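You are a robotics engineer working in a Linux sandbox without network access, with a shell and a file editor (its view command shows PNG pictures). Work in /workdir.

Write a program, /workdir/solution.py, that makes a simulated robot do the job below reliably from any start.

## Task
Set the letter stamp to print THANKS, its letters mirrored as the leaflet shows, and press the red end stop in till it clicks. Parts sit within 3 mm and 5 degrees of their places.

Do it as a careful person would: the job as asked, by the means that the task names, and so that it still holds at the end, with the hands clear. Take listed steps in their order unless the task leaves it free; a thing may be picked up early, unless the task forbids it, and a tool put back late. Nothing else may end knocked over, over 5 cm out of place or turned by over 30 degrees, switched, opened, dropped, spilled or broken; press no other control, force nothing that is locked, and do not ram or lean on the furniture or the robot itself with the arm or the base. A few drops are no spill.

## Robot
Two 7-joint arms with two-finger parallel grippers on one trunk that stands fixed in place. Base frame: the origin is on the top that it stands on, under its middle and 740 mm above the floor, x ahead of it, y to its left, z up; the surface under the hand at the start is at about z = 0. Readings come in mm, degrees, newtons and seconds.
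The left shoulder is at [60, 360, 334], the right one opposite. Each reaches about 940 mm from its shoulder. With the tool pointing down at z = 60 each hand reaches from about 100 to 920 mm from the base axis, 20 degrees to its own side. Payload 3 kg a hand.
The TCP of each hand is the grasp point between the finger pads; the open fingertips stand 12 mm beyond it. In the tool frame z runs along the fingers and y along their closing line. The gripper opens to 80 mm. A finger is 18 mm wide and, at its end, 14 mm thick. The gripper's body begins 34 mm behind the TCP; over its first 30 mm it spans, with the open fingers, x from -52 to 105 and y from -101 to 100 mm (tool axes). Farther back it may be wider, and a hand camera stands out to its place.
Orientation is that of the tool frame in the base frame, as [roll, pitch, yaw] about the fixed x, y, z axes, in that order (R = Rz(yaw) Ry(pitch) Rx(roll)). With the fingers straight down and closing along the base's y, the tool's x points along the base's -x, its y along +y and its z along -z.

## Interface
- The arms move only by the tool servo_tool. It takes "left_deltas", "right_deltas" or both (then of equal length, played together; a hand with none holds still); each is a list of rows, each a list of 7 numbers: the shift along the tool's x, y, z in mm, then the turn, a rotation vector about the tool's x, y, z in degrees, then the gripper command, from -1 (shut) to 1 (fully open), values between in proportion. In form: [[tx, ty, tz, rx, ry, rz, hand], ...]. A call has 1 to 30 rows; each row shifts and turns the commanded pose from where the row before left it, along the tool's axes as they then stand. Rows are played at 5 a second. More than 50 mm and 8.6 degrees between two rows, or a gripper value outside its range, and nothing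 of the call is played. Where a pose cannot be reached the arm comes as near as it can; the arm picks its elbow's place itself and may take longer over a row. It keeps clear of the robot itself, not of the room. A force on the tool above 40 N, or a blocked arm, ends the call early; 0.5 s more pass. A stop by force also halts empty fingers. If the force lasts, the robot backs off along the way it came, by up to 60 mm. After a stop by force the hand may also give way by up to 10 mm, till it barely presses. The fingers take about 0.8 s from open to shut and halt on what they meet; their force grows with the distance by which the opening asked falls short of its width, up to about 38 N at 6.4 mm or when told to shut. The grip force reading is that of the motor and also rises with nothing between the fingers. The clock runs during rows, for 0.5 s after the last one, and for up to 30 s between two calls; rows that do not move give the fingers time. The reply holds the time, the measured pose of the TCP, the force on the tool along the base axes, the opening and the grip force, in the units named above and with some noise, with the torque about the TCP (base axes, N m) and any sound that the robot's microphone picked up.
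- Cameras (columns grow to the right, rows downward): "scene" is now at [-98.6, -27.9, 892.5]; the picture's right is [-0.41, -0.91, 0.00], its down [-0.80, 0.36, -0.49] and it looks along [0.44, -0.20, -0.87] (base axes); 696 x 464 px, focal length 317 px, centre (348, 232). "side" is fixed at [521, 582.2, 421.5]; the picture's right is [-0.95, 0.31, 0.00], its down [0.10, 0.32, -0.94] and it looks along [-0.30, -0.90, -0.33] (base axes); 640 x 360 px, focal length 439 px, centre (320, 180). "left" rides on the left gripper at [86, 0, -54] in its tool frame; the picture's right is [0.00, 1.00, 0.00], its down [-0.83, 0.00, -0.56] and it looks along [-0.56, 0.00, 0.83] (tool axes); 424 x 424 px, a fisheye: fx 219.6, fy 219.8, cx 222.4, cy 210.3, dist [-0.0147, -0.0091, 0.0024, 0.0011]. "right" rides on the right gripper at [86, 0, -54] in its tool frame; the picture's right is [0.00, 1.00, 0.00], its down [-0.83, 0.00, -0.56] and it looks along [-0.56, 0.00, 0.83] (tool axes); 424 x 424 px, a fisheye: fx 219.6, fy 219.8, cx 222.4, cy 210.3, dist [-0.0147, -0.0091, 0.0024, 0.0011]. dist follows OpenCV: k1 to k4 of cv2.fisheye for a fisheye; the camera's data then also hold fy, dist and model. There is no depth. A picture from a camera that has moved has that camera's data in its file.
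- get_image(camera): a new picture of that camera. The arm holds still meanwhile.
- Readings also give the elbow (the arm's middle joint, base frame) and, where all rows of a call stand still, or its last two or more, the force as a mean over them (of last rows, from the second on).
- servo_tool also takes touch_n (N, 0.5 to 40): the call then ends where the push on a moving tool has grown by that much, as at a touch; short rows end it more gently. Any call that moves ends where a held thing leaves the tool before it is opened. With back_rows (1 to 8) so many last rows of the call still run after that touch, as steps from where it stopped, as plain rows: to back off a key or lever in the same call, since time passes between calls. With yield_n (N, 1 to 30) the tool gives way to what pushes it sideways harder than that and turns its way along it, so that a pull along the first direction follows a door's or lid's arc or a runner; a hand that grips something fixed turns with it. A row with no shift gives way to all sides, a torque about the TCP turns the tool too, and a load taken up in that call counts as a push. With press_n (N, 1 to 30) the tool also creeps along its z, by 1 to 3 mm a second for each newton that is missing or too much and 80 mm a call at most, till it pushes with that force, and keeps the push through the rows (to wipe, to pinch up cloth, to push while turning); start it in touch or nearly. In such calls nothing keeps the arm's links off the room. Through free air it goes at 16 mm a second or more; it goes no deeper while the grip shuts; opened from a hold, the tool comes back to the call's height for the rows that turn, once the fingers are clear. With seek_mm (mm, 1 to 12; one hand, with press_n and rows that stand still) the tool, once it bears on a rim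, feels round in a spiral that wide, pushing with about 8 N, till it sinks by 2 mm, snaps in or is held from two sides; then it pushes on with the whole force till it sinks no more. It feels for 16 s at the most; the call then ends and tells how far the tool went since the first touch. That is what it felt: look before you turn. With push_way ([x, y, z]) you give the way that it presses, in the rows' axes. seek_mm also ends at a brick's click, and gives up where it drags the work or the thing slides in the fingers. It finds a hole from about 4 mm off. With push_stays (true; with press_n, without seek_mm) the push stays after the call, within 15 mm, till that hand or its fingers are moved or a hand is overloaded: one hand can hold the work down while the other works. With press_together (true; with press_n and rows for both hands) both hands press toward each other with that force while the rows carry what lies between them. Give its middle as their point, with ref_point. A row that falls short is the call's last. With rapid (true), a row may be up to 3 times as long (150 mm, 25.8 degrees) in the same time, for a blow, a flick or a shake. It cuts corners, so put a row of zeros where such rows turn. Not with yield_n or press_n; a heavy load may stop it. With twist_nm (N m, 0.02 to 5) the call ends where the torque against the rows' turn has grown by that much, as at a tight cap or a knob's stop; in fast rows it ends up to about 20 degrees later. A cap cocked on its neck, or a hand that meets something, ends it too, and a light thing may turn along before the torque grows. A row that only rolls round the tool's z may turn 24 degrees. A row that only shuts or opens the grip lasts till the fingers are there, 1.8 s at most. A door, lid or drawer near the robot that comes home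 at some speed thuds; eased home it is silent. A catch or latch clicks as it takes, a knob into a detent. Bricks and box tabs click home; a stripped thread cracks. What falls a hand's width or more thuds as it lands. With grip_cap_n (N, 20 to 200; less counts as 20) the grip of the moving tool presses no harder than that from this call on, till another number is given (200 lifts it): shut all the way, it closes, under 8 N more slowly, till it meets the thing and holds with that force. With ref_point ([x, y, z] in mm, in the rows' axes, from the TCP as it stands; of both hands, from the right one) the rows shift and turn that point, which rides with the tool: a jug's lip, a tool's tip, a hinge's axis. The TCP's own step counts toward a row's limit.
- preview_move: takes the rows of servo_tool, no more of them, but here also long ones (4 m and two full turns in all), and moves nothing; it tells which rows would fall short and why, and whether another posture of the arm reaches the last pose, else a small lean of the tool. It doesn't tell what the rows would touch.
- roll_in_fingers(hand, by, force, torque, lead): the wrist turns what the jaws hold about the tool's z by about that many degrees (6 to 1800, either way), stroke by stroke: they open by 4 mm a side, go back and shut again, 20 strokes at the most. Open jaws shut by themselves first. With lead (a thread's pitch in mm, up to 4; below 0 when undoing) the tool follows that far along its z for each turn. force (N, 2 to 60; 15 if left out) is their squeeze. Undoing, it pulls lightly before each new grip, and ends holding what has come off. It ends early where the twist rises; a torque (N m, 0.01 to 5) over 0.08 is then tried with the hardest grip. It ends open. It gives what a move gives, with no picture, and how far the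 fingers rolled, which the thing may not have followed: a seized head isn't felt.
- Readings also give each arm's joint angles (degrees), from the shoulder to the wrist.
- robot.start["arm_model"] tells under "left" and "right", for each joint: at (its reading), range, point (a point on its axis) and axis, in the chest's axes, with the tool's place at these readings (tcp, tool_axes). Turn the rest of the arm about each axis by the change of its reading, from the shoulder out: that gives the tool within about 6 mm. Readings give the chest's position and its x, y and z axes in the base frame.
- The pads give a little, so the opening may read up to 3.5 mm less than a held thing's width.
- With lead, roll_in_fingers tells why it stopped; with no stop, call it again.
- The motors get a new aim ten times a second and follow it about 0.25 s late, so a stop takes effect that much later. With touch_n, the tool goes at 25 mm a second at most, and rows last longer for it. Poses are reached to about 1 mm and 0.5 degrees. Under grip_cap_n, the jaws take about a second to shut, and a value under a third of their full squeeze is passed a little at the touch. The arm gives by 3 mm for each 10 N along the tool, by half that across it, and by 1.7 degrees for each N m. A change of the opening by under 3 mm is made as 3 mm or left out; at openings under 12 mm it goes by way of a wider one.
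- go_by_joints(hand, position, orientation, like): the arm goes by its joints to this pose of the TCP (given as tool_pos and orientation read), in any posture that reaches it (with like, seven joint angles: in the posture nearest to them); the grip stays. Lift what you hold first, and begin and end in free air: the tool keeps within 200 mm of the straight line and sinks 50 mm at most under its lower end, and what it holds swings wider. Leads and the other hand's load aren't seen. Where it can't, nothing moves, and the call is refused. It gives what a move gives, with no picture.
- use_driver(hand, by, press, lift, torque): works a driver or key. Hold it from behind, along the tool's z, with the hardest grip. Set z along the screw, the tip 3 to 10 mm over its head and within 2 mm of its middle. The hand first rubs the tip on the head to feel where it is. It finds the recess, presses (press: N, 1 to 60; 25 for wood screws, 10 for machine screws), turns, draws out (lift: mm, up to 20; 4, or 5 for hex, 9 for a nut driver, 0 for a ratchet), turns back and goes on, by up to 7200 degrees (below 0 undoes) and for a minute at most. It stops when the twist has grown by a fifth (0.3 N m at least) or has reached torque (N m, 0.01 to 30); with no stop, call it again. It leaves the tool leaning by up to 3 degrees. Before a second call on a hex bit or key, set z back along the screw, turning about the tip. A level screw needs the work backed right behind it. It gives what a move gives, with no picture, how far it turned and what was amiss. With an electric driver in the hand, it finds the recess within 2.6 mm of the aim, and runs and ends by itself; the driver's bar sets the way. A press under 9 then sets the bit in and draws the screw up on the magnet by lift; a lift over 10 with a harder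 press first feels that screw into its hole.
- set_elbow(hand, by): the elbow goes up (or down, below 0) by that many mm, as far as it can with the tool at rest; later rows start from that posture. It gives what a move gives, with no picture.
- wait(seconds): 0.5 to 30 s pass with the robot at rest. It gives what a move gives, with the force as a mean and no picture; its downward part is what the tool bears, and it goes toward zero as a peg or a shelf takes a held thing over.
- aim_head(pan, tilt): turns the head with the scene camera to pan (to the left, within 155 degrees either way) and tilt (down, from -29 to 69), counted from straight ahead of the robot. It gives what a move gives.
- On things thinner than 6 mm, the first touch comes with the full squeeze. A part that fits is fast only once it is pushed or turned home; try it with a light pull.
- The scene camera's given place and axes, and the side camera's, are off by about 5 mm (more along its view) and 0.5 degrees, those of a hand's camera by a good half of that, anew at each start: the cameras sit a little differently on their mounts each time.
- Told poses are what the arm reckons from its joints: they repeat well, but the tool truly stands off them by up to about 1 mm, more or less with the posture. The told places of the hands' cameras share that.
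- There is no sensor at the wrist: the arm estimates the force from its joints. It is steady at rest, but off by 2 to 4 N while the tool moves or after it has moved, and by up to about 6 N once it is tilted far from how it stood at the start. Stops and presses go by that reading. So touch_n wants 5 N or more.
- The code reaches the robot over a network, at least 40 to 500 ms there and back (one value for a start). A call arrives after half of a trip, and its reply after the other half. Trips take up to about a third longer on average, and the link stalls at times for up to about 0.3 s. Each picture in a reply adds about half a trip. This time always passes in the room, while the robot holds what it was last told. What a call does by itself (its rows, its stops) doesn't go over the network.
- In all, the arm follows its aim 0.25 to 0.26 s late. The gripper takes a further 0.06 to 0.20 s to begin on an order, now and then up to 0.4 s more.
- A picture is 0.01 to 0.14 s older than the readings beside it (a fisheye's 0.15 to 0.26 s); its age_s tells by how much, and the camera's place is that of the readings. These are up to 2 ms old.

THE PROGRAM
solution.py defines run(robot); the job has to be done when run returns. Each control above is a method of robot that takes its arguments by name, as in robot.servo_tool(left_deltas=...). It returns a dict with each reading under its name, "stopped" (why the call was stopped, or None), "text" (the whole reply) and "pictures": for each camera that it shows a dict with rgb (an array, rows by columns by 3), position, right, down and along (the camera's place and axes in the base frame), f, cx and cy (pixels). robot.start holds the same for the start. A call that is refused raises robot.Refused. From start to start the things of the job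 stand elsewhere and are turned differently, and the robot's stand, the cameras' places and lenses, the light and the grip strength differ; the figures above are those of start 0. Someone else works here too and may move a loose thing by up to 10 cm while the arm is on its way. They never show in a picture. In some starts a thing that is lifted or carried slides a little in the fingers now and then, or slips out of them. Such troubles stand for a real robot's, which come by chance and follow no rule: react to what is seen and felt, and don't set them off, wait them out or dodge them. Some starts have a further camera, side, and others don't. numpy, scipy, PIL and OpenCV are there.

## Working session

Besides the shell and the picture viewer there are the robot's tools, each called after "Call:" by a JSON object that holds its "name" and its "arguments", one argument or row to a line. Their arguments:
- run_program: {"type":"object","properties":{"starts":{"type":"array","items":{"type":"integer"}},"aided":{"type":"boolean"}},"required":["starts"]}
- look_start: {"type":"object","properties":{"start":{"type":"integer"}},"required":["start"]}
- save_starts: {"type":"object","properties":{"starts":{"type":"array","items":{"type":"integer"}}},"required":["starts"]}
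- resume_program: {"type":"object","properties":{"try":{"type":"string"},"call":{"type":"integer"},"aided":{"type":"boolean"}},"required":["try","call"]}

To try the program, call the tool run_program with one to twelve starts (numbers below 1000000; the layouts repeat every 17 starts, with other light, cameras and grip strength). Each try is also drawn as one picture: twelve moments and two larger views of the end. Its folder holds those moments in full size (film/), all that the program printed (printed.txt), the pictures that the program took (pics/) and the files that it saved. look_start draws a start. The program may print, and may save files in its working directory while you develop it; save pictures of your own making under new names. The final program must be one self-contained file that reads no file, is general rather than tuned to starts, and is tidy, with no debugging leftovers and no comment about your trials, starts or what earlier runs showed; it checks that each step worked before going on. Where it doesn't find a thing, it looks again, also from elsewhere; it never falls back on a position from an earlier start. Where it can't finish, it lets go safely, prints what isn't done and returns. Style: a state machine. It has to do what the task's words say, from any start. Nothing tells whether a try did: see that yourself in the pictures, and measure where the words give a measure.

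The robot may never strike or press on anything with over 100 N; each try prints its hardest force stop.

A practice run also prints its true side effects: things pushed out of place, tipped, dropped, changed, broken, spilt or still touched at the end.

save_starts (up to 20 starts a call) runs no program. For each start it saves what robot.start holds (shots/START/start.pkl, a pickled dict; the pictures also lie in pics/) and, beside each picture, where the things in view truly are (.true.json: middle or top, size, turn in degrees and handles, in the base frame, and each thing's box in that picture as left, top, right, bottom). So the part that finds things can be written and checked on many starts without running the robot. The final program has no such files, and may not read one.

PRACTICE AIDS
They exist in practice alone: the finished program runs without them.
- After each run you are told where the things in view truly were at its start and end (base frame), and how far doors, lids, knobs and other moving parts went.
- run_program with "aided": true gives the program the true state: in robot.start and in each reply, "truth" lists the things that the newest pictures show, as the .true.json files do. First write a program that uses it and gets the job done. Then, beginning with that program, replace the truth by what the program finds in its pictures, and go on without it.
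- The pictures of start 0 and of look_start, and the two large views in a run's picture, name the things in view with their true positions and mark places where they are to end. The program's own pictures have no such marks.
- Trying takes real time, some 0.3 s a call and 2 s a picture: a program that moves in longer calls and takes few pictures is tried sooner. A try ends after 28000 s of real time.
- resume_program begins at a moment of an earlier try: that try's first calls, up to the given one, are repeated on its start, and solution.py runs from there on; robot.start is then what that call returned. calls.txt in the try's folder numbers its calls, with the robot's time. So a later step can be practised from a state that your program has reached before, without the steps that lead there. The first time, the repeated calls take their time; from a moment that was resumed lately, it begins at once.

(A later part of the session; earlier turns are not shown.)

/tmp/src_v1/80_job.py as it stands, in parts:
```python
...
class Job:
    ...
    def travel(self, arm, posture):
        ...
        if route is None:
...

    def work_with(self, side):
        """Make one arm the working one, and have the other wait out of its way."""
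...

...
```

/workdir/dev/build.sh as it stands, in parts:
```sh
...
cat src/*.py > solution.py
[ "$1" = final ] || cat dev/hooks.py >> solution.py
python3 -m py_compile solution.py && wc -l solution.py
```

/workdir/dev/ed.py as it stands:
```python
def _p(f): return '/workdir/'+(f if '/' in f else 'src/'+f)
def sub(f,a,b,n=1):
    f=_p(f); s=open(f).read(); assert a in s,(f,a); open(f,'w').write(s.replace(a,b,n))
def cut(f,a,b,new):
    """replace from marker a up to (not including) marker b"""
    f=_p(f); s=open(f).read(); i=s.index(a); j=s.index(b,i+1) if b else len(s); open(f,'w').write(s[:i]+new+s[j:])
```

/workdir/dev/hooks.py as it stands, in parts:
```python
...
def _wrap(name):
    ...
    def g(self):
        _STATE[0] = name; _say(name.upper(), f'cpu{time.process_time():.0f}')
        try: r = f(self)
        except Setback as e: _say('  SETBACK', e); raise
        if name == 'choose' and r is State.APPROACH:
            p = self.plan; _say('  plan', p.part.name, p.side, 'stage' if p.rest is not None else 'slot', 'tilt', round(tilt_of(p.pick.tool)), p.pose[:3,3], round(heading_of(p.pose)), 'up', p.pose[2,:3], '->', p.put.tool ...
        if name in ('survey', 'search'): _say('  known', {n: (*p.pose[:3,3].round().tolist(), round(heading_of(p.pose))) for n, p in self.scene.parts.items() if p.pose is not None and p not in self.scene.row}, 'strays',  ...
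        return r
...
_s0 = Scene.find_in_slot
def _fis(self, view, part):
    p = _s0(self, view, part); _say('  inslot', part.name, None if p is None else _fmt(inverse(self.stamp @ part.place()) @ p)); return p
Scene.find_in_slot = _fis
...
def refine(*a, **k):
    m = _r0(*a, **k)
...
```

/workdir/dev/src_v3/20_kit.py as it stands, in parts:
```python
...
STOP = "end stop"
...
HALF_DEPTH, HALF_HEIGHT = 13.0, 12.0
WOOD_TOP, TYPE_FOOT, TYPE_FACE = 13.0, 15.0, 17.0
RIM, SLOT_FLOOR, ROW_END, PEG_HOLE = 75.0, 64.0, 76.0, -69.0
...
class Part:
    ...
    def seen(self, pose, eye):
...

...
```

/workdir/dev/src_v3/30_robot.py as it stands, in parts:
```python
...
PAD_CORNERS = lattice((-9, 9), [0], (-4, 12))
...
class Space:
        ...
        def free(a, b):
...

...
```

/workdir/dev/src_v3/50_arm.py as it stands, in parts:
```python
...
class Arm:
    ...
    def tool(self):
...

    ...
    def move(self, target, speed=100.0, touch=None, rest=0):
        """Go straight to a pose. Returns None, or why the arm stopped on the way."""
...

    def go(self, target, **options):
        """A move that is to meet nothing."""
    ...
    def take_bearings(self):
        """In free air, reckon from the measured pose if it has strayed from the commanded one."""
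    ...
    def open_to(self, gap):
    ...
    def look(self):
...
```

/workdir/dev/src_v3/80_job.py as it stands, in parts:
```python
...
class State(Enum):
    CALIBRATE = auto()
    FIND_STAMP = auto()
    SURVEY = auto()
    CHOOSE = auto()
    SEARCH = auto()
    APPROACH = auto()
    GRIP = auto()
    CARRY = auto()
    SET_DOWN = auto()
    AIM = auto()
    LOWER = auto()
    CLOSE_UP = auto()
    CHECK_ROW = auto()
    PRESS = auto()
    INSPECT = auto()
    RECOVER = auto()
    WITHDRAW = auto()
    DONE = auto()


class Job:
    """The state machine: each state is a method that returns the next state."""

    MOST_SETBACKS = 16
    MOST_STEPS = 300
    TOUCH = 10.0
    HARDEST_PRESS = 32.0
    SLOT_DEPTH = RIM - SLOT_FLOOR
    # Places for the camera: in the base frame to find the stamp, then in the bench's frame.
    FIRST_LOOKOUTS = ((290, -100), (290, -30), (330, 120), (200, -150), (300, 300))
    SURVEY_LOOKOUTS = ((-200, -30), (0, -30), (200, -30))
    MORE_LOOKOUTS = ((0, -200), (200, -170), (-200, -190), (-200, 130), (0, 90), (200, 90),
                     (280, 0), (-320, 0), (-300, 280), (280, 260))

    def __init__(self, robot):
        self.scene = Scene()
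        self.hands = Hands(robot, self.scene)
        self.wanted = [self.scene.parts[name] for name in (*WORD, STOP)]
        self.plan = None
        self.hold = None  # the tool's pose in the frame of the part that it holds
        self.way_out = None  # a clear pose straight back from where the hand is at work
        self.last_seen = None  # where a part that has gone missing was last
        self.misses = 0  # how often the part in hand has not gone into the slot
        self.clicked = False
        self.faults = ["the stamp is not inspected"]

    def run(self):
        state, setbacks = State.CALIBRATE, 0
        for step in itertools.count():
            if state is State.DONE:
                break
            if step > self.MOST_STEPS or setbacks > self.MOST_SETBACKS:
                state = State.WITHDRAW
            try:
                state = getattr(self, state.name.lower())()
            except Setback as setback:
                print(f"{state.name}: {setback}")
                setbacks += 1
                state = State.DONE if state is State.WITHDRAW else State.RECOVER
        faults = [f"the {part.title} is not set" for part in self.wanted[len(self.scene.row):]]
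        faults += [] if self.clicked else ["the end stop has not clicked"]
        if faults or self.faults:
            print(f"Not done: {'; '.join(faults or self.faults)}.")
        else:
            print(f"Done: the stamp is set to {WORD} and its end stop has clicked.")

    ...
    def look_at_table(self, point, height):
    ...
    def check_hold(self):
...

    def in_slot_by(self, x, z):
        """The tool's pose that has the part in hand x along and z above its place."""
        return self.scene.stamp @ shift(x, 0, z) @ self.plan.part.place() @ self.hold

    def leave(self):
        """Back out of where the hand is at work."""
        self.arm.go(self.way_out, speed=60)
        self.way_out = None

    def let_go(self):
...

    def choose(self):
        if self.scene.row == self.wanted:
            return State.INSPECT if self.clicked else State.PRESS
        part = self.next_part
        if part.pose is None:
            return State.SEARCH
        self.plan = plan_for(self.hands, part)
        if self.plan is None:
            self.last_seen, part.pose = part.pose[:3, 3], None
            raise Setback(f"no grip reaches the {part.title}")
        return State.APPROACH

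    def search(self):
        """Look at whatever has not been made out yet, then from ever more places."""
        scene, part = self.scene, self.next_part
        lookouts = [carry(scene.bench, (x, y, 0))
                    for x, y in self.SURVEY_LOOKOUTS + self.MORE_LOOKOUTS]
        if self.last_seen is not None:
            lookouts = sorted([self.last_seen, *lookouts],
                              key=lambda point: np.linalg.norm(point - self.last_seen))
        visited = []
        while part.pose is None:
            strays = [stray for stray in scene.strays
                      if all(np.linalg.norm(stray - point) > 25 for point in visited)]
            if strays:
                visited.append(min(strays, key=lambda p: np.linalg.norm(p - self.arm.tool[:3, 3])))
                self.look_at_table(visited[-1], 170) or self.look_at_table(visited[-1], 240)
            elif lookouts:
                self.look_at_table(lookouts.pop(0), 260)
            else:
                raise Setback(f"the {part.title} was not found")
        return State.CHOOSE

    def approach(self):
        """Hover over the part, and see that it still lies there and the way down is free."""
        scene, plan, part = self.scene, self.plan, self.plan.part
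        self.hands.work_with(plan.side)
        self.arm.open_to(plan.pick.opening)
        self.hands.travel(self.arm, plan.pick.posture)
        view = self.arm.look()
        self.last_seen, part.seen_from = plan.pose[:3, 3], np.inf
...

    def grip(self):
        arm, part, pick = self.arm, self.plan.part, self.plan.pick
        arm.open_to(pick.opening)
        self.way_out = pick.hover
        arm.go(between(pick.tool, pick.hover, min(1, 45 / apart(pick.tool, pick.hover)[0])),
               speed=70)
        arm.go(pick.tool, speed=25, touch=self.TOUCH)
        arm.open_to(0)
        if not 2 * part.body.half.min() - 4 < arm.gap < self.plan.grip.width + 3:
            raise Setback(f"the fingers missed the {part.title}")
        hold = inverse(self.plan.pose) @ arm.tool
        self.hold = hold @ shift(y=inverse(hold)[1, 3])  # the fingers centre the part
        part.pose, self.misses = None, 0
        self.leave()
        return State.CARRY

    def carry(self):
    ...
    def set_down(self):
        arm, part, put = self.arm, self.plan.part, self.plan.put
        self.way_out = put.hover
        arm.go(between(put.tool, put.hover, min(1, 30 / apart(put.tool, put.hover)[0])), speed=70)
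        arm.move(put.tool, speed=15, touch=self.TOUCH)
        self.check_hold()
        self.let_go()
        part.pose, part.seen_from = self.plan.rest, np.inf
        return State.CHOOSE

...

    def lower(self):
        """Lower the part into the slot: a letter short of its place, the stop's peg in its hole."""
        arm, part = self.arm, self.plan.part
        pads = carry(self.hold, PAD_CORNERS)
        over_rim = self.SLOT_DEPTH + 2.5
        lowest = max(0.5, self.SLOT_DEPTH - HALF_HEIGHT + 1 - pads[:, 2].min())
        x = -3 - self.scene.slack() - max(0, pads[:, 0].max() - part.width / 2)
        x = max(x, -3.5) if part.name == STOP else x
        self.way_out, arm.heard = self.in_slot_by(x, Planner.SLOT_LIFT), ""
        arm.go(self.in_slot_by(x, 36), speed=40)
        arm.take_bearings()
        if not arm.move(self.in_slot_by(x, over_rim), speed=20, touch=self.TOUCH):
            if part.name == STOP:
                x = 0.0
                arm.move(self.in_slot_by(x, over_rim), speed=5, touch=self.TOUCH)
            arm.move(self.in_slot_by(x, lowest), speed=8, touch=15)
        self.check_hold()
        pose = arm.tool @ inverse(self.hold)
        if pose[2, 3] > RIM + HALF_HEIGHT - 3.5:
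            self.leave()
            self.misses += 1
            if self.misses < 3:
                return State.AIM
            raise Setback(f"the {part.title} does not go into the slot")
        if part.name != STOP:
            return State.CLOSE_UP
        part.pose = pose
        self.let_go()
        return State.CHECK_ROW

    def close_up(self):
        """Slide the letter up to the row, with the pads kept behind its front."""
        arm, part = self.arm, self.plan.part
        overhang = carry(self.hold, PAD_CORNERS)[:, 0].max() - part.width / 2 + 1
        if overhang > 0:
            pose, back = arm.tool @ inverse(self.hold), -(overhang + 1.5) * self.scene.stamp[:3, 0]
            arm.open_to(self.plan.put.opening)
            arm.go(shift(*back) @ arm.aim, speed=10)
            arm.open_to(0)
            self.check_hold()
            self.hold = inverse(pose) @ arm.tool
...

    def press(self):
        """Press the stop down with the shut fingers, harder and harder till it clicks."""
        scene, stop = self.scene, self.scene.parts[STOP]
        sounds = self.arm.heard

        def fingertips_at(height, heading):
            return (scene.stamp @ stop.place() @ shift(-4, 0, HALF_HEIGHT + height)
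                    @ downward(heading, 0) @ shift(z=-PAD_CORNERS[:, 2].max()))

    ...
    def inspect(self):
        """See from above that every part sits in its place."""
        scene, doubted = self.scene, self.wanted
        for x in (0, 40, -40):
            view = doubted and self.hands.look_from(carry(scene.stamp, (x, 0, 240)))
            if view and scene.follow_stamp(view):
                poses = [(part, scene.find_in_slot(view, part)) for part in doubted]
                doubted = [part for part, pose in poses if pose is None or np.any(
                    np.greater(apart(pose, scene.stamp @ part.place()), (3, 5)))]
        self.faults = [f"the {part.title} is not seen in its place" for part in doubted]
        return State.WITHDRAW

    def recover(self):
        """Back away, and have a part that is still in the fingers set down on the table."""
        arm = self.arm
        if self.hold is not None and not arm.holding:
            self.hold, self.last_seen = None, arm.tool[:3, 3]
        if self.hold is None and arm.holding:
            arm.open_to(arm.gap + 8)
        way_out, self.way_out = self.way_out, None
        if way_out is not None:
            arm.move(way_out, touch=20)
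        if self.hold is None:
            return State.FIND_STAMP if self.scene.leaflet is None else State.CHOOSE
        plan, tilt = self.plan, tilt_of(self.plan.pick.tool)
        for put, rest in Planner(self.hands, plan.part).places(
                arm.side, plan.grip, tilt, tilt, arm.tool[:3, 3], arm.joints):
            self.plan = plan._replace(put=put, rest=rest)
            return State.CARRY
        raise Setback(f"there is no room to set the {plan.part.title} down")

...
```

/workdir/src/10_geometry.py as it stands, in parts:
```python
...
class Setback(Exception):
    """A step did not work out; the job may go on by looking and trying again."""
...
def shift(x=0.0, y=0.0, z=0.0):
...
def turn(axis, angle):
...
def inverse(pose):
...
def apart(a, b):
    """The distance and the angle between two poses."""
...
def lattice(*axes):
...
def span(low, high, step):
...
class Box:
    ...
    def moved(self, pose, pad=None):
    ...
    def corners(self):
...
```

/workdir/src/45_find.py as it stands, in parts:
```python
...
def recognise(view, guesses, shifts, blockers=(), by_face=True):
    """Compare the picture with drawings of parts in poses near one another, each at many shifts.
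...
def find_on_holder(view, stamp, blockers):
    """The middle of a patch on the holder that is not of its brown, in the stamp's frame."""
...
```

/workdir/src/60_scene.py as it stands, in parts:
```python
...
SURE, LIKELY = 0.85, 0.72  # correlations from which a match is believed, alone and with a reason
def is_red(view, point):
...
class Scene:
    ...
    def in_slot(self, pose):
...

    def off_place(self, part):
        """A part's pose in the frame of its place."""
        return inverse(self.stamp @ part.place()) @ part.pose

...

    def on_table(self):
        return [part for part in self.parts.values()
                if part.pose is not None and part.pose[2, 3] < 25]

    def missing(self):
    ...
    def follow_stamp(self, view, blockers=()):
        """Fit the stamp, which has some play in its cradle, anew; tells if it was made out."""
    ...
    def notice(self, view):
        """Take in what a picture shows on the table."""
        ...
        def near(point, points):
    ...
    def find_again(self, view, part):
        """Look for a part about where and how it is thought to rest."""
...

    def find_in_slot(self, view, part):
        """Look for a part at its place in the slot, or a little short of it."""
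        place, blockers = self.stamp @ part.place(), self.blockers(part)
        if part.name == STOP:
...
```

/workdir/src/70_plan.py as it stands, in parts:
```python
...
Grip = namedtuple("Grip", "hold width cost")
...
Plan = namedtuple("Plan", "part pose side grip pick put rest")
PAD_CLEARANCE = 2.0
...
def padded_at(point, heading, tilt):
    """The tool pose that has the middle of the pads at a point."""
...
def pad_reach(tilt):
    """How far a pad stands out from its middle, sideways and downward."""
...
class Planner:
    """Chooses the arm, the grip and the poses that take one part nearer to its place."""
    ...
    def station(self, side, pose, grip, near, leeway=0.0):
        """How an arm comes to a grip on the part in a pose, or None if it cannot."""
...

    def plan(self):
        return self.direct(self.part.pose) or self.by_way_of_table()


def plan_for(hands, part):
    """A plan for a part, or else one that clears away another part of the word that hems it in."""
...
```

```bash
cd /workdir && python3 - <<'E'
exec(open('/workdir/dev/ed.py').read())
f='60_scene.py'
cut(f,'    def find_in_slot(',None,'''    def find_in_slot(self, view, part, short_by=0.0):
        """Look for a part in the slot, about so far short of its place."""
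        place, blockers = self.stamp @ part.place() @ shift(-short_by), self.blockers(part)
        if part.name == STOP:
            return place if is_red(view, carry(place, (0, 0, HALF_HEIGHT + 2))) else None
        shifts = lattice(span(-12, 3, 1), [0], [0]) @ place[:3, :3].T
        guesses = [(part, place @ turn("z", yaw)) for yaw in range(0, 360 // len(part.twins), 180)]
        best = max((refine(view, match, place, (2, 0.5, 1, 1, 1, 1), blockers)
                    for match in recognise(view, guesses, shifts, blockers)),
                   key=lambda match: match.score + 0.01 * (apart(match.pose, place)[1] < 90))
        return best.pose if best.score > LIKELY else None

    def follow_row(self, view):
        """Find the parts of the row anew, which may have slid back; returns those not seen."""
        unseen, slack = [], 0.0
        for part in self.row:
            poses = (self.find_in_slot(view, part, slack + more) for more in (0, 14, 28, 42))
            pose = next((pose for pose in poses if pose is not None), None)
            if pose is None:
                unseen.append(part)
            else:
                part.pose = pose
                slack = self.slack(part)
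        return unseen

    def find_lost(self, view, unseen):
        """A rough pose for something that lies on the holder, or on the unseen parts of the row."""
        known = [part.bounds.moved(part.pose, 2.0) for part in self.parts.values()
                 if part.pose is not None]
        point = find_on_holder(view, self.stamp, known)
        if point is not None:
            backs = [carry(inverse(self.stamp), box.corners())[:, 0].min() for box in known
                     if self.in_slot(box.pose)]
            x = min(point[0], min(backs, default=np.inf) - PAD_CORNERS.max(0)[0] - 2)
            return self.stamp @ shift(x, 0, RIM + HALF_HEIGHT)
        if unseen:
            x = np.mean([part.place()[0, 3] for part in unseen])
            return self.stamp @ shift(x, 0, SLOT_FLOOR + 2 * HALF_HEIGHT + TYPE_FACE)
        return None


''')
cut(f,'    def off_place(','    def on_table(','''    def slack(self, part):
        """How far a part in the slot stands short of its place."""
        return max(0.0, -(inverse(self.stamp @ part.place()) @ part.pose)[0, 3])

    def in_place(self, part, pose):
        return pose is not None and np.less(apart(pose, self.stamp @ part.place()), (3, 5)).all()

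''')
f='70_plan.py'
sub(f,'''    def plan(self):
''','''    def off_the_holder(self, pose):
        """A plan that takes a part, which lies anyhow near a pose, with the fingers wide apart."""
        for tilt, side, heading in itertools.product((0, 15, 30), self.sides, (0, 180)):
            z = PAD_CLEARANCE + pad_reach(tilt)[1] - HALF_HEIGHT
            grip = Grip(padded_at((0, 0, z), heading, tilt), 50, 0)
            pick = self.station(side, pose, grip, self.near[side])
            places = pick and self.places(side, grip, tilt, tilt, pose[:3, 3], pick.posture)
            for put, rest in places or ():
                return Plan(self.part, pose, side, grip, pick, put, rest)
        return None

    def plan(self):
''')
f='80_job.py'
sub(f,'''    SEARCH = auto()
''','''    SEARCH = auto()
    REVIEW = auto()
    FETCH = auto()
''')
sub(f,'''    SLOT_DEPTH = RIM - SLOT_FLOOR
''','''    SLOT_DEPTH = RIM - SLOT_FLOOR
    # How the aim at the slot is varied from try to try, along the slot and across it.
    LETTER_AIMS = ((0, 0), (-3, 0.8), (-9, -0.8))
    STOP_AIMS = ((0, 0), (-1.2, 0.4), (1.2, -0.4))
    SEARCH_HEIGHTS = (260, 220, 300)
''')
sub(f,'''        self.misses = 0  # how often the part in hand has not gone into the slot
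''','''        self.searches = 0  # how often the next part has been sought in vain
        self.approaches = 0  # how often the way down to it has proved too narrow
        self.misses = 0  # how often the part in hand has not gone into the slot
        self.mishap = False  # whether the holder may have been disturbed since it was last seen
''')
sub(f,'''                setbacks += 1
''','''                setbacks += 1
                self.mishap |= state not in (State.CHOOSE, State.APPROACH, State.GRIP)
''')
cut(f,'    def in_slot_by(','    def leave(','''    def in_slot_by(self, x, y, z):
        """The tool's pose that has the part in hand so far from its place."""
        return self.scene.stamp @ shift(x, y, z) @ self.plan.part.place() @ self.hold

    def hover(self):
        """Bring the hand over the part that is to be picked."""
        self.hands.work_with(self.plan.side)
        self.arm.open_to(self.plan.pick.opening)
        self.hands.travel(self.arm, self.plan.pick.posture)

''')
cut(f,'    def choose(','    def grip(','''    def choose(self):
        if self.mishap:
            return State.REVIEW
        if self.scene.row == self.wanted:
            return State.INSPECT if self.clicked else State.PRESS
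        part = self.next_part
        if part.pose is None:
            return State.SEARCH if self.searches < len(self.SEARCH_HEIGHTS) else State.WITHDRAW
        self.plan = plan_for(self.hands, part)
        if self.plan is None:
            self.last_seen, part.pose = part.pose[:3, 3], None
            self.scene.strays.append(self.last_seen)
            for arm in self.hands.arms.values():
                arm.shunned.clear()
            raise Setback(f"no grip reaches the {part.title}")
        return State.APPROACH

    def search(self):
        """Look at whatever has not been made out yet, then from ever more places."""
        scene, part = self.scene, self.next_part
        lookouts = [carry(scene.bench, (x, y, 0))
                    for x, y in self.SURVEY_LOOKOUTS + self.MORE_LOOKOUTS]
        if self.last_seen is not None:
            lookouts = sorted([self.last_seen, *lookouts],
                              key=lambda point: np.linalg.norm(point - self.last_seen))
        height, visited = self.SEARCH_HEIGHTS[self.searches], []
        self.searches += 1
        while part.pose is None:
            strays = [stray for stray in scene.strays
                      if all(np.linalg.norm(stray - point) > 25 for point in visited)]
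            if strays:
                visited.append(min(strays, key=lambda p: np.linalg.norm(p - self.arm.tool[:3, 3])))
                self.look_at_table(visited[-1], 170) or self.look_at_table(visited[-1], 240)
            elif lookouts:
                self.look_at_table(lookouts.pop(0), height)
            else:
                raise Setback(f"the {part.title} was not found")
        self.searches = 0
        return State.CHOOSE

    def review(self):
        """After a mishap, see how the row sits and whether a lost part lies on the holder."""
        scene, self.mishap = self.scene, False
        view = self.look_at_table(scene.stamp[:3, 3], 240)
        if not view or not scene.follow_stamp(view):
            return State.CHOOSE
        unseen = scene.follow_row(view)
        if scene.row and not scene.in_place(scene.row[-1], scene.row[-1].pose):
            scene.row.pop()
        lost = scene.find_lost(view, unseen) if scene.missing() else None
        if lost is None:
            return State.CHOOSE
        self.plan = Planner(self.hands, scene.missing()[0]).off_the_holder(lost)
        return State.FETCH if self.plan else State.CHOOSE

    def fetch(self):
        """Go for a part that lies anyhow on the holder; it is looked at once it is on the table."""
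        self.hover()
        return State.GRIP

    def approach(self):
        """Hover over the part, and see that it still lies there and the way down is free."""
        scene, plan, part = self.scene, self.plan, self.plan.part
        self.hover()
        view = self.arm.look()
        self.last_seen, part.seen_from = plan.pose[:3, 3], np.inf
        scene.notice(view)
        if part.pose is not None and part.seen_from == np.inf:
            scene.find_again(view, part)
        if part.pose is None or part.seen_from == np.inf:
            if part.pose is not None:
                self.arm.shunned.append(plan.pick.hover)
            part.pose = None
            scene.notice(view)
            return State.CHOOSE
        pose = min((part.pose @ twin for twin in part.twins), key=lambda p: apart(p, plan.pose)[1])
        distance, angle = apart(pose, plan.pose)
        pick = distance < 10 and angle < 15 and Planner(self.hands, part, tight=True).station(
            plan.side, pose, plan.grip, self.arm.joints, leeway=min(3, 1 + self.approaches / 2))
        if not pick:
            self.approaches += 1
            return State.CHOOSE
        self.plan, self.approaches = plan._replace(pose=pose, pick=pick), 0
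        return State.GRIP

''')
sub(f,'''        arm, part, put = self.arm, self.plan.part, self.plan.put
        self.way_out = put.hover''','''        arm, put = self.arm, self.plan.put
        self.way_out = put.hover''')
sub(f,'''        part.pose, part.seen_from = self.plan.rest, np.inf
''','''        self.last_seen = self.plan.rest[:3, 3]
        self.scene.strays.append(self.last_seen)
        self.scene.notice(arm.look())
''')
cut(f,'    def lower(','    def press(','''    def lower(self):
        """Lower the part into the slot: a letter short of its place, the stop's peg in its hole."""
        arm, part, row = self.arm, self.plan.part, self.scene.row
        pads = carry(self.hold, PAD_CORNERS)
        over_rim = self.SLOT_DEPTH + 2.5
        lowest = max(0.5, self.SLOT_DEPTH - HALF_HEIGHT + 1 - pads[:, 2].min())
        aims = self.STOP_AIMS if part.name == STOP else self.LETTER_AIMS
        last_x, y = aims[self.misses]
        if part.name == STOP:
            x = -2.5
        else:
            last_x -= 3 + max(0, pads[:, 0].max() - part.width / 2)
            last_x -= self.scene.slack(row[-1]) if row else 0
            x = last_x = max(last_x, part.width / 2 - ROW_END - part.place()[0, 3])
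        self.way_out, arm.heard = self.in_slot_by(x, y, Planner.SLOT_LIFT), ""
        arm.go(self.in_slot_by(x, y, 36), speed=40)
        arm.take_bearings()
        if not arm.move(self.in_slot_by(x, y, over_rim), speed=20, touch=self.TOUCH):
            if last_x != x:
                arm.move(self.in_slot_by(last_x, y, over_rim), speed=5, touch=self.TOUCH)
            arm.move(self.in_slot_by(last_x, y, lowest), speed=8, touch=15)
        self.check_hold()
        pose = arm.tool @ inverse(self.hold)
        if pose[2, 3] > RIM + HALF_HEIGHT - 3.5:
            self.leave()
            self.misses += 1
            if self.misses < len(aims):
                return State.AIM
            raise Setback(f"the {part.title} does not go into the slot")
        if part.name != STOP:
            return State.CLOSE_UP
        part.pose = pose
        self.let_go()
        return State.CHECK_ROW

    def close_up(self):
        """Slide the letter up to the row, with the pads kept behind its front."""
        arm, part = self.arm, self.plan.part
        overhang = carry(self.hold, PAD_CORNERS)[:, 0].max() - part.width / 2 + 1
        if overhang > 0:
            pose, back = arm.tool @ inverse(self.hold), -(overhang + 1.5) * self.scene.stamp[:3, 0]
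            arm.open_to(self.plan.put.opening)
            arm.go(shift(*back) @ arm.aim, speed=10)
            arm.open_to(0)
            self.check_hold()
            self.hold = inverse(pose) @ arm.tool
        height = (arm.aim @ inverse(self.hold))[2, 3] - SLOT_FLOOR - HALF_HEIGHT
        arm.move(self.in_slot_by(1.0, 0, height), speed=5, touch=self.TOUCH)
        self.way_out = shift(z=Planner.SLOT_LIFT - height) @ arm.aim
        part.pose = arm.tool @ inverse(self.hold)
        self.let_go()
        return State.CHECK_ROW

    def check_row(self):
        scene, part = self.scene, self.plan.part
        view = self.arm.look()
        scene.follow_stamp(view)
        self.last_seen, part.pose = part.pose[:3, 3], scene.find_in_slot(view, part)
        if not scene.in_place(part, part.pose):
            raise Setback(f"the {part.title} is not seen in its place")
        scene.row.append(part)
        print(f"The {part.title} is in the slot.")
        return State.CHOOSE

''')
sub(f,'''                poses = [(part, scene.find_in_slot(view, part)) for part in doubted]
                doubted = [part for part, pose in poses if pose is None or np.any(
                    np.greater(apart(pose, scene.stamp @ part.place()), (3, 5)))]
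''','''                doubted = [part for part in doubted
                           if not scene.in_place(part, scene.find_in_slot(view, part))]
''')
sub(f,'''        if self.hold is None:
            return State.FIND_STAMP if self.scene.leaflet is None else State.CHOOSE
''','''        if self.hold is None:
            return State.FIND_STAMP if self.scene.leaflet is None else State.CHOOSE
''')
sub('dev/hooks.py','''def _fis(self, view, part):
    p = _s0(self, view, part);''','''def _fis(self, view, part, *a):
    p = _s0(self, view, part, *a);''')
sub('dev/hooks.py',"if name in ('survey', 'search'):","if name in ('survey', 'search', 'set_down', 'review'):")
sub('dev/hooks.py',"if name == 'choose' and r is State.APPROACH:","if r in (State.APPROACH, State.FETCH):")
E
dev/build.sh; awk 'length>100' src/*.py
```

```text
1973 solution.py
```

Call:
{"name": "run_program", "arguments": {
  "starts": [200,207,210,300,301,302,307,314,315,316]
}}

```text
start 200: the program ran to its end; ended at 770 s after 284 calls; force stops 0; side effects: none; picture: runs/011_start200/film.png
truly, at the start (base frame, mm): letter t block middle [440.0, -48.0, 15.0], turned 56.0 degrees; letter h block middle [184.0, -437.0, 15.0], turned 91.0 degrees; letter a block middle [351.0, -539.0, 15.0], turned -140.0 degrees; letter n block middle [246.0, -329.0, 15.0], turned -103.0 degrees; letter k block middle [160.0, -234.0, 15.0], turned -74.0 degrees; letter s block middle [222.0, -210.0, 15.0], turned -50.0 degrees; end stop middle [399.0, -217.0, 8.0], turned 2.0 degrees; stamp leaflet middle [596.0, -148.0, 133.0], turned -83.0 degrees; letter r block middle [265.0, -477.0, 15.0], turned -86.0 degrees; letter e block middle [335.0, -62.0, 15.0], turned -96.0 degrees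; stamp holder middle [325.0, -272.0, 41.0], turned -90.0 degrees; gold diamond middle [410.0, 113.0, 13.0], turned -96.0 degrees; beige diamond middle [335.0, 113.0, 8.0], turned -83.0 degrees; gold diamond middle [410.0, 198.0, 13.0], turned -111.0 degrees
truly, at the end (base frame, mm): letter t block middle [326.0, -340.0, 79.0], turned -90.0 degrees; letter h block middle [326.0, -318.0, 79.0], turned -90.0 degrees; letter a block middle [326.0, -292.0, 79.0], turned -90.0 degrees; letter n block middle [246.0, -329.0, 15.0], turned -103.0 degrees; letter k block middle [160.0, -234.0, 15.0], turned -74.0 degrees; letter s block middle [222.0, -210.0, 15.0], turned -50.0 degrees; end stop middle [399.0, -217.0, 8.0], turned 2.0 degrees
The letter T is in the slot.
GRIP: the right arm was stopped: stopped in row 5 (right hand): the held thing left the tool; the commanded pose is now the measured one
The letter H is in the slot.
The letter A is in the slot.
GRIP: the left arm was stopped: its aim is out of reach
APPROACH: the right arm has no free way
APPROACH: the right arm has no free way
CHOOSE: no grip reaches the letter N
GRIP: the left arm was stopped: its aim is out of reach
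APPROACH: the right arm has no free way
APPROACH: the right arm has no free way
CHOOSE: no grip reaches the letter N
GRIP: the left arm was stopped: its aim is out of reach
APPROACH: the right arm has no free way
APPROACH: the right arm has no free way
CHOOSE: no grip reaches the letter N
GRIP: the left arm was stopped: its aim is out of reach
APPROACH: the right arm has no free way
APPROACH: the right arm has no free way
CHOOSE: no grip reaches the letter N
Not done: the letter N is not set; the letter K is not set; the letter S is not set; the end stop is not set; the end stop has not clicked.

start 207: the program ran to its end; ended at 411 s after 265 calls; force stops 1, the hardest at 58 N; side effects: none; picture: runs/011_start207/film.png
truly, at the start (base frame, mm): letter t block middle [205.0, -116.0, 15.0], turned 6.0 degrees; letter h block middle [221.0, -392.0, 15.0], turned 176.0 degrees; letter a block middle [433.0, -240.0, 15.0], turned -32.0 degrees; letter n block middle [278.0, 72.0, 15.0], turned -161.0 degrees; letter k block middle [315.0, -375.0, 15.0], turned 116.0 degrees; letter s block middle [145.0, -244.0, 15.0], turned -48.0 degrees; end stop middle [429.0, -136.0, 8.0], turned 127.0 degrees; letter r block middle [265.0, -377.0, 15.0], turned -86.0 degrees; stamp leaflet middle [600.0, -240.0, 133.0], turned -92.0 degrees; stamp holder middle [325.0, -172.0, 41.0], turned -90.0 degrees; letter e block middle [335.0, 38.0, 15.0], turned -96.0 degrees; gold diamond middle [410.0, 213.0, 13.0], turned -96.0 degrees
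truly, at the end (base frame, mm): letter t block middle [325.0, -240.0, 79.0], turned -90.0 degrees; letter h block middle [326.0, -218.0, 79.0], turned -90.0 degrees; letter a block middle [326.0, -193.0, 79.0], turned -90.0 degrees; letter n block middle [326.0, -167.0, 79.0], turned -90.0 degrees; letter k block middle [326.0, -143.0, 79.0], turned -90.0 degrees; letter s block middle [325.0, -123.0, 79.0], turned -90.0 degrees; end stop middle [325.0, -103.0, 71.0], turned 91.0 degrees
GRIP: the fingers missed the letter T
The letter T is in the slot.
The letter H is in the slot.
The letter A is in the slot.
The letter N is in the slot.
The letter K is in the slot.
The letter S is in the slot.
The end stop is in the slot.
Done: the stamp is set to THANKS and its end stop has clicked.

start 210: the program ran to its end; ended at 404 s after 281 calls; force stops 0; side effects: none; picture: runs/011_start210/film.png
truly, at the start (base frame, mm): letter t block middle [460.0, 114.0, 15.0], turned -114.0 degrees; letter h block middle [382.0, -321.0, 15.0], turned 78.0 degrees; letter a block middle [309.0, -324.0, 15.0], turned 15.0 degrees; letter n block middle [436.0, -109.0, 15.0], turned -99.0 degrees; letter k block middle [410.0, -378.0, 15.0], turned -176.0 degrees; letter s block middle [431.0, -256.0, 15.0], turned -108.0 degrees; end stop middle [120.0, 13.0, 8.0], turned 170.0 degrees; stamp leaflet middle [596.0, -173.0, 133.0], turned -89.0 degrees; letter r block middle [265.0, -377.0, 15.0], turned -86.0 degrees; stamp holder middle [325.0, -172.0, 41.0], turned -90.0 degrees; letter e block middle [335.0, 38.0, 15.0], turned -96.0 degrees; gold diamond middle [410.0, 213.0, 13.0], turned -96.0 degrees
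truly, at the end (base frame, mm): letter t block middle [325.0, -239.0, 79.0], turned -90.0 degrees; letter h block middle [326.0, -217.0, 79.0], turned 90.0 degrees; letter a block middle [326.0, -192.0, 79.0], turned -90.0 degrees; letter n block middle [325.0, -166.0, 79.0], turned -90.0 degrees; letter k block middle [325.0, -142.0, 79.0], turned -90.0 degrees; letter s block middle [326.0, -121.0, 79.0], turned -90.0 degrees; end stop middle [22.0, -58.0, 13.0], turned 82.0 degrees
The letter T is in the slot.
The letter H is in the slot.
The letter A is in the slot.
The letter N is in the slot.
The letter K is in the slot.
The letter S is in the slot.
CARRY: the left arm was stopped: stopped (left hand): the held thing left the tool; the commanded pose is now the measured one
CHOOSE: no grip reaches the end stop
CHOOSE: no grip reaches the end stop
CHOOSE: no grip reaches the end stop
CHOOSE: no grip reaches the end stop
CHOOSE: no grip reaches the end stop
CHOOSE: no grip reaches the end stop
CHOOSE: no grip reaches the end stop
CHOOSE: no grip reaches the end stop
CHOOSE: no grip reaches the end stop
CHOOSE: no grip reaches the end stop
CHOOSE: no grip reaches the end stop
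CHOOSE: no grip reaches the end stop
CHOOSE: no grip reaches the end stop
CHOOSE: no grip reaches the end stop
CHOOSE: no grip reaches the end stop
CHOOSE: no grip reaches the end stop
Not done: the end stop is not set; the end stop has not clicked.

start 300: the program ran to its end; ended at 428 s after 276 calls; force stops 0; side effects: none; picture: runs/011_start300/film.png
truly, at the start (base frame, mm): letter t block middle [246.0, -124.0, 15.0], turned -128.0 degrees; letter h block middle [193.0, -213.0, 15.0], turned 133.0 degrees; letter a block middle [369.0, -476.0, 15.0], turned -62.0 degrees; letter n block middle [194.0, -25.0, 15.0], turned -6.0 degrees; letter k block middle [362.0, -35.0, 15.0], turned 75.0 degrees; letter s block middle [490.0, 62.0, 15.0], turned 77.0 degrees; end stop middle [177.0, -121.0, 8.0], turned 100.0 degrees; stamp leaflet middle [550.0, -223.0, 133.0], turned -100.0 degrees; letter r block middle [265.0, -377.0, 15.0], turned -86.0 degrees; stamp holder middle [325.0, -172.0, 41.0], turned -90.0 degrees; letter e block middle [335.0, 38.0, 15.0], turned -96.0 degrees; gold diamond middle [410.0, 213.0, 13.0], turned -96.0 degrees
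truly, at the end (base frame, mm): letter t block middle [326.0, -239.0, 79.0], turned -90.0 degrees; letter h block middle [326.0, -217.0, 79.0], turned 90.0 degrees; letter a block middle [326.0, -191.0, 79.0], turned -90.0 degrees; letter n block middle [326.0, -166.0, 79.0], turned 90.0 degrees; letter k block middle [326.0, -142.0, 79.0], turned -90.0 degrees; letter s block middle [326.0, -122.0, 79.0], turned -90.0 degrees; end stop middle [326.0, -102.0, 71.0], turned 90.0 degrees
The letter T is in the slot.
GRIP: the fingers missed the letter H
The letter H is in the slot.
The letter A is in the slot.
The letter N is in the slot.
The letter K is in the slot.
The letter S is in the slot.
The end stop is in the slot.
Done: the stamp is set to THANKS and its end stop has clicked.

start 301: the program ran to its end; ended at 422 s after 275 calls; force stops 0; side effects: none; picture: runs/011_start301/film.png
truly, at the start (base frame, mm): letter t block middle [468.0, -84.0, 15.0], turned -121.0 degrees; letter h block middle [259.0, -258.0, 15.0], turned 41.0 degrees; letter a block middle [376.0, -454.0, 15.0], turned 59.0 degrees; letter n block middle [471.0, 60.0, 15.0], turned -57.0 degrees; letter k block middle [451.0, -151.0, 15.0], turned -23.0 degrees; letter s block middle [471.0, -233.0, 15.0], turned -54.0 degrees; end stop middle [164.0, -202.0, 8.0], turned -128.0 degrees; letter r block middle [265.0, -377.0, 15.0], turned -86.0 degrees; stamp holder middle [325.0, -172.0, 41.0], turned -90.0 degrees; stamp leaflet middle [605.0, -268.0, 133.0], turned -90.0 degrees; letter e block middle [335.0, 38.0, 15.0], turned -96.0 degrees; gold diamond middle [410.0, 213.0, 13.0], turned -96.0 degrees
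truly, at the end (base frame, mm): letter t block middle [326.0, -240.0, 79.0], turned -90.0 degrees; letter h block middle [325.0, -218.0, 79.0], turned 90.0 degrees; letter a block middle [325.0, -193.0, 79.0], turned -90.0 degrees; letter n block middle [326.0, -167.0, 79.0], turned -90.0 degrees; letter k block middle [326.0, -143.0, 79.0], turned -90.0 degrees; letter s block middle [325.0, -123.0, 79.0], turned -90.0 degrees; end stop middle [326.0, -103.0, 71.0], turned 89.0 degrees
The letter T is in the slot.
The letter H is in the slot.
GRIP: the fingers missed the letter A
The letter A is in the slot.
The letter N is in the slot.
The letter K is in the slot.
The letter S is in the slot.
LOWER: the end stop does not go into the slot
The end stop is in the slot.
Done: the stamp is set to THANKS and its end stop has clicked.

start 302: the program ran to its end; ended at 875 s after 309 calls; force stops 0; side effects: none; picture: runs/011_start302/film.png
truly, at the start (base frame, mm): letter t block middle [440.0, -48.0, 15.0], turned 56.0 degrees; letter h block middle [184.0, -437.0, 15.0], turned 91.0 degrees; letter a block middle [351.0, -539.0, 15.0], turned -140.0 degrees; letter n block middle [246.0, -329.0, 15.0], turned -103.0 degrees; letter k block middle [160.0, -234.0, 15.0], turned -74.0 degrees; letter s block middle [222.0, -210.0, 15.0], turned -50.0 degrees; end stop middle [399.0, -217.0, 8.0], turned 2.0 degrees; stamp leaflet middle [596.0, -148.0, 133.0], turned -83.0 degrees; letter r block middle [265.0, -477.0, 15.0], turned -86.0 degrees; stamp holder middle [325.0, -272.0, 41.0], turned -90.0 degrees; gold diamond middle [410.0, 113.0, 13.0], turned -96.0 degrees; letter e block middle [335.0, -62.0, 15.0], turned -96.0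 degrees
truly, at the end (base frame, mm): letter t block middle [326.0, -340.0, 79.0], turned -90.0 degrees; letter h block middle [325.0, -318.0, 79.0], turned 90.0 degrees; letter a block middle [326.0, -292.0, 79.0], turned -90.0 degrees; letter n block middle [246.0, -329.0, 15.0], turned -103.0 degrees; letter k block middle [160.0, -234.0, 15.0], turned -74.0 degrees; letter s block middle [222.0, -210.0, 15.0], turned -50.0 degrees; end stop middle [399.0, -217.0, 8.0], turned 2.0 degrees
The letter T is in the slot.
The letter H is in the slot.
The letter A is in the slot.
GRIP: the left arm was stopped: its aim is out of reach
APPROACH: the right arm has no free way
CHOOSE: no grip reaches the letter N
GRIP: the left arm was stopped: its aim is out of reach
APPROACH: the right arm has no free way
CHOOSE: no grip reaches the letter N
GRIP: the left arm was stopped: its aim is out of reach
APPROACH: the right arm has no free way
CHOOSE: no grip reaches the letter N
GRIP: the left arm was stopped: its aim is out of reach
APPROACH: the right arm has no free way
CHOOSE: no grip reaches the letter N
GRIP: the left arm was stopped: its aim is out of reach
APPROACH: the right arm has no free way
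CHOOSE: no grip reaches the letter N
GRIP: the left arm was stopped: its aim is out of reach
APPROACH: the right arm has no free way
Not done: the letter N is not set; the letter K is not set; the letter S is not set; the end stop is not set; the end stop has not clicked.

start 307: the program ran to its end; ended at 1415 s after 859 calls; force stops 0; side effects: none; picture: runs/011_start307/film.png
truly, at the start (base frame, mm): letter t block middle [228.0, -47.0, 15.0], turned -57.0 degrees; letter h block middle [364.0, -178.0, 15.0], turned 53.0 degrees; letter a block middle [393.0, -290.0, 15.0], turned 151.0 degrees; letter n block middle [151.0, -219.0, 15.0], turned 151.0 degrees; letter k block middle [288.0, -384.0, 15.0], turned 23.0 degrees; letter s block middle [129.0, -26.0, 15.0], turned 39.0 degrees; end stop middle [128.0, -147.0, 8.0], turned -29.0 degrees; stamp leaflet middle [537.0, -108.0, 133.0], turned -91.0 degrees; stamp holder middle [275.0, -222.0, 41.0], turned -90.0 degrees; letter r block middle [215.0, -427.0, 15.0], turned -86.0 degrees; letter e block middle [285.0, -12.0, 15.0], turned -96.0 degrees
truly, at the end (base frame, mm): letter t block middle [276.0, -290.0, 79.0], turned -90.0 degrees; letter h block middle [276.0, -268.0, 79.0], turned 90.0 degrees; letter a block middle [276.0, -243.0, 79.0], turned -90.0 degrees; letter n block middle [276.0, -217.0, 79.0], turned -90.0 degrees; letter k block middle [276.0, -193.0, 79.0], turned -90.0 degrees; letter s block middle [276.0, -173.0, 79.0], turned -90.0 degrees; end stop middle [156.0, -168.0, 8.0], turned -60.0 degrees
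The letter T is in the slot.
The letter H is in the slot.
The letter A is in the slot.
The letter N is in the slot.
The letter K is in the slot.
The letter S is in the slot.
LOWER: the end stop does not go into the slot
LOWER: the end stop does not go into the slot
LOWER: the end stop does not go into the slot
The letter S is in the slot.
LOWER: the end stop does not go into the slot
LOWER: the end stop does not go into the slot
LOWER: the end stop does not go into the slot
LOWER: the end stop does not go into the slot
LOWER: the end stop does not go into the slot
LOWER: the end stop does not go into the slot
LOWER: the end stop does not go into the slot
LOWER: the end stop does not go into the slot
LOWER: the end stop does not go into the slot
The letter S is in the slot.
LOWER: the end stop does not go into the slot
LOWER: the end stop does not go into the slot
The letter S is in the slot.
Not done: the end stop is not set; the end stop has not clicked.

start 314: the program ran to its end; ended at 388 s after 256 calls; force stops 0; side effects: none; picture: runs/011_start314/film.png
truly, at the start (base frame, mm): letter t block middle [392.0, -209.0, 15.0], turned 46.0 degrees; letter h block middle [307.0, -314.0, 15.0], turned -3.0 degrees; letter a block middle [192.0, -294.0, 15.0], turned 73.0 degrees; letter n block middle [226.0, -21.0, 15.0], turned -15.0 degrees; letter k block middle [221.0, -188.0, 15.0], turned 130.0 degrees; letter s block middle [393.0, -295.0, 15.0], turned 17.0 degrees; end stop middle [202.0, 90.0, 8.0], turned -139.0 degrees; stamp leaflet middle [582.0, -89.0, 133.0], turned -93.0 degrees; letter r block middle [265.0, -377.0, 15.0], turned -86.0 degrees; stamp holder middle [325.0, -172.0, 41.0], turned -90.0 degrees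; letter e block middle [335.0, 38.0, 15.0], turned -96.0 degrees; gold diamond middle [410.0, 213.0, 13.0], turned -96.0 degrees
truly, at the end (base frame, mm): letter t block middle [326.0, -239.0, 79.0], turned -90.0 degrees; letter h block middle [325.0, -217.0, 79.0], turned 90.0 degrees; letter a block middle [325.0, -192.0, 79.0], turned -90.0 degrees; letter n block middle [325.0, -166.0, 79.0], turned -90.0 degrees; letter k block middle [325.0, -143.0, 79.0], turned -90.0 degrees; letter s block middle [325.0, -122.0, 79.0], turned -90.0 degrees; end stop middle [325.0, -103.0, 71.0], turned 90.0 degrees
The letter T is in the slot.
CARRY: the left arm was stopped: stopped (left hand): the held thing left the tool; the commanded pose is now the measured one
The letter H is in the slot.
CARRY: the left arm was stopped: stopped (left hand): the held thing left the tool; the commanded pose is now the measured one
GRIP: the fingers missed the letter A
The letter A is in the slot.
The letter N is in the slot.
The letter K is in the slot.
The letter S is in the slot.
The end stop is in the slot.
Done: the stamp is set to THANKS and its end stop has clicked.

start 315: the program ran to its end; ended at 420 s after 245 calls; force stops 0; side effects: none; picture: runs/011_start315/film.png
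truly, at the start (base frame, mm): letter t block middle [237.0, -246.0, 15.0], turned 170.0 degrees; letter h block middle [162.0, -184.0, 15.0], turned -130.0 degrees; letter a block middle [442.0, -195.0, 15.0], turned -149.0 degrees; letter n block middle [439.0, 55.0, 15.0], turned 161.0 degrees; letter k block middle [228.0, -134.0, 15.0], turned -146.0 degrees; letter s block middle [335.0, -30.0, 15.0], turned -152.0 degrees; end stop middle [332.0, 94.0, 8.0], turned 85.0 degrees; stamp leaflet middle [600.0, -218.0, 133.0], turned -92.0 degrees; letter r block middle [265.0, -377.0, 15.0], turned -86.0 degrees; stamp holder middle [325.0, -172.0, 41.0], turned -90.0 degrees; letter e block middle [335.0, 38.0, 15.0], turned -96.0 degrees; gold diamond middle [410.0, 213.0, 13.0], turned -96.0 degrees; beige diamond middle [335.0, 213.0, 8.0], turned -83.0 degrees; gold diamond middle [410.0, 298.0, 13.0], turned -111.0 degrees
truly, at the end (base frame, mm): letter t block middle [326.0, -239.0, 79.0], turned -90.0 degrees; letter h block middle [325.0, -217.0, 79.0], turned -90.0 degrees; letter a block middle [325.0, -192.0, 79.0], turned -90.0 degrees; letter n block middle [326.0, -166.0, 79.0], turned 90.0 degrees; letter k block middle [326.0, -142.0, 79.0], turned -90.0 degrees; letter s block middle [325.0, -121.0, 79.0], turned -90.0 degrees; end stop middle [325.0, -102.0, 71.0], turned 91.0 degrees
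The letter T is in the slot.
The letter H is in the slot.
The letter A is in the slot.
CARRY: the left arm was stopped: stopped (left hand): the held thing left the tool; the commanded pose is now the measured one
GRIP: the fingers missed the letter N
The letter N is in the slot.
The letter K is in the slot.
The letter S is in the slot.
The end stop is in the slot.
Done: the stamp is set to THANKS and its end stop has clicked.

start 316: the program ran to its end; ended at 1332 s after 712 calls; force stops 0; side effects: letter e tipped; letter e was pushed out of place; picture: runs/011_start316/film.png
truly, at the start (base frame, mm): letter t block middle [161.0, -576.0, 15.0], turned -126.0 degrees; letter h block middle [444.0, -475.0, 15.0], turned -37.0 degrees; letter a block middle [418.0, -612.0, 15.0], turned 117.0 degrees; letter n block middle [355.0, -218.0, 15.0], turned -58.0 degrees; letter k block middle [439.0, -364.0, 15.0], turned 73.0 degrees; letter s block middle [219.0, -476.0, 15.0], turned 47.0 degrees; end stop middle [217.0, -340.0, 8.0], turned 40.0 degrees; gold diamond middle [410.0, -87.0, 13.0], turned -96.0 degrees; gold diamond middle [410.0, -2.0, 13.0], turned -111.0 degrees; sample mosaic middle [567.0, 148.0, 68.0], turned -90.0 degrees; beige diamond middle [335.0, -87.0, 8.0], turned -83.0 degrees; gold diamond middle [335.0, -2.0, 13.0], turned -101.0 degrees; letter r block middle [265.0, -677.0, 15.0], turned -86.0 degrees; letter e block middle [335.0, -262.0, 15.0], turned -96.0 degrees; black diamond middle [260.0, -87.0, 17.0], turned -88.0 degrees; stamp leaflet middle [607.0, -441.0, 133.0], turned -93.0 degrees
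truly, at the end (base frame, mm): letter t block middle [326.0, -539.0, 79.0], turned -90.0 degrees; letter h block middle [325.0, -517.0, 79.0], turned -90.0 degrees; letter a block middle [326.0, -492.0, 79.0], turned -90.0 degrees; letter n block middle [325.0, -467.0, 79.0], turned -90.0 degrees; letter k block middle [325.0, -443.0, 79.0], turned -90.0 degrees; letter s block middle [325.0, -422.0, 79.0], turned -90.0 degrees; end stop middle [326.0, -403.0, 72.0], turned 90.0 degrees
CHECK_ROW: the letter T is not seen in its place
CARRY: the right arm was stopped: stopped (right hand): the held thing left the tool; the commanded pose is now the measured one
CARRY: the right arm was stopped: stopped (right hand): the held thing left the tool; the commanded pose is now the measured one
CARRY: the right arm was stopped: stopped (right hand): the held thing left the tool; the commanded pose is now the measured one
CARRY: the right arm was stopped: stopped (right hand): the held thing left the tool; the commanded pose is now the measured one
The letter T is in the slot.
The letter H is in the slot.
CARRY: the right arm was stopped: stopped (right hand): the held thing left the tool; the commanded pose is now the measured one
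CARRY: the right arm was stopped: stopped (right hand): the held thing left the tool; the commanded pose is now the measured one
CARRY: the right arm was stopped: stopped (right hand): the held thing left the tool; the commanded pose is now the measured one
CARRY: the right arm was stopped: stopped (right hand): the held thing left the tool; the commanded pose is now the measured one
The letter A is in the slot.
The letter N is in the slot.
CARRY: the right arm was stopped: stopped (right hand): the held thing left the tool; the commanded pose is now the measured one
The letter K is in the slot.
The letter S is in the slot.
The end stop is in the slot.
PRESS: no hand reaches the end stop
PRESS: no hand reaches the end stop
PRESS: no hand reaches the end stop
PRESS: no hand reaches the end stop
PRESS: no hand reaches the end stop
PRESS: no hand reaches the end stop
PRESS: no hand reaches the end stop
Not done: the end stop has not clicked.
```

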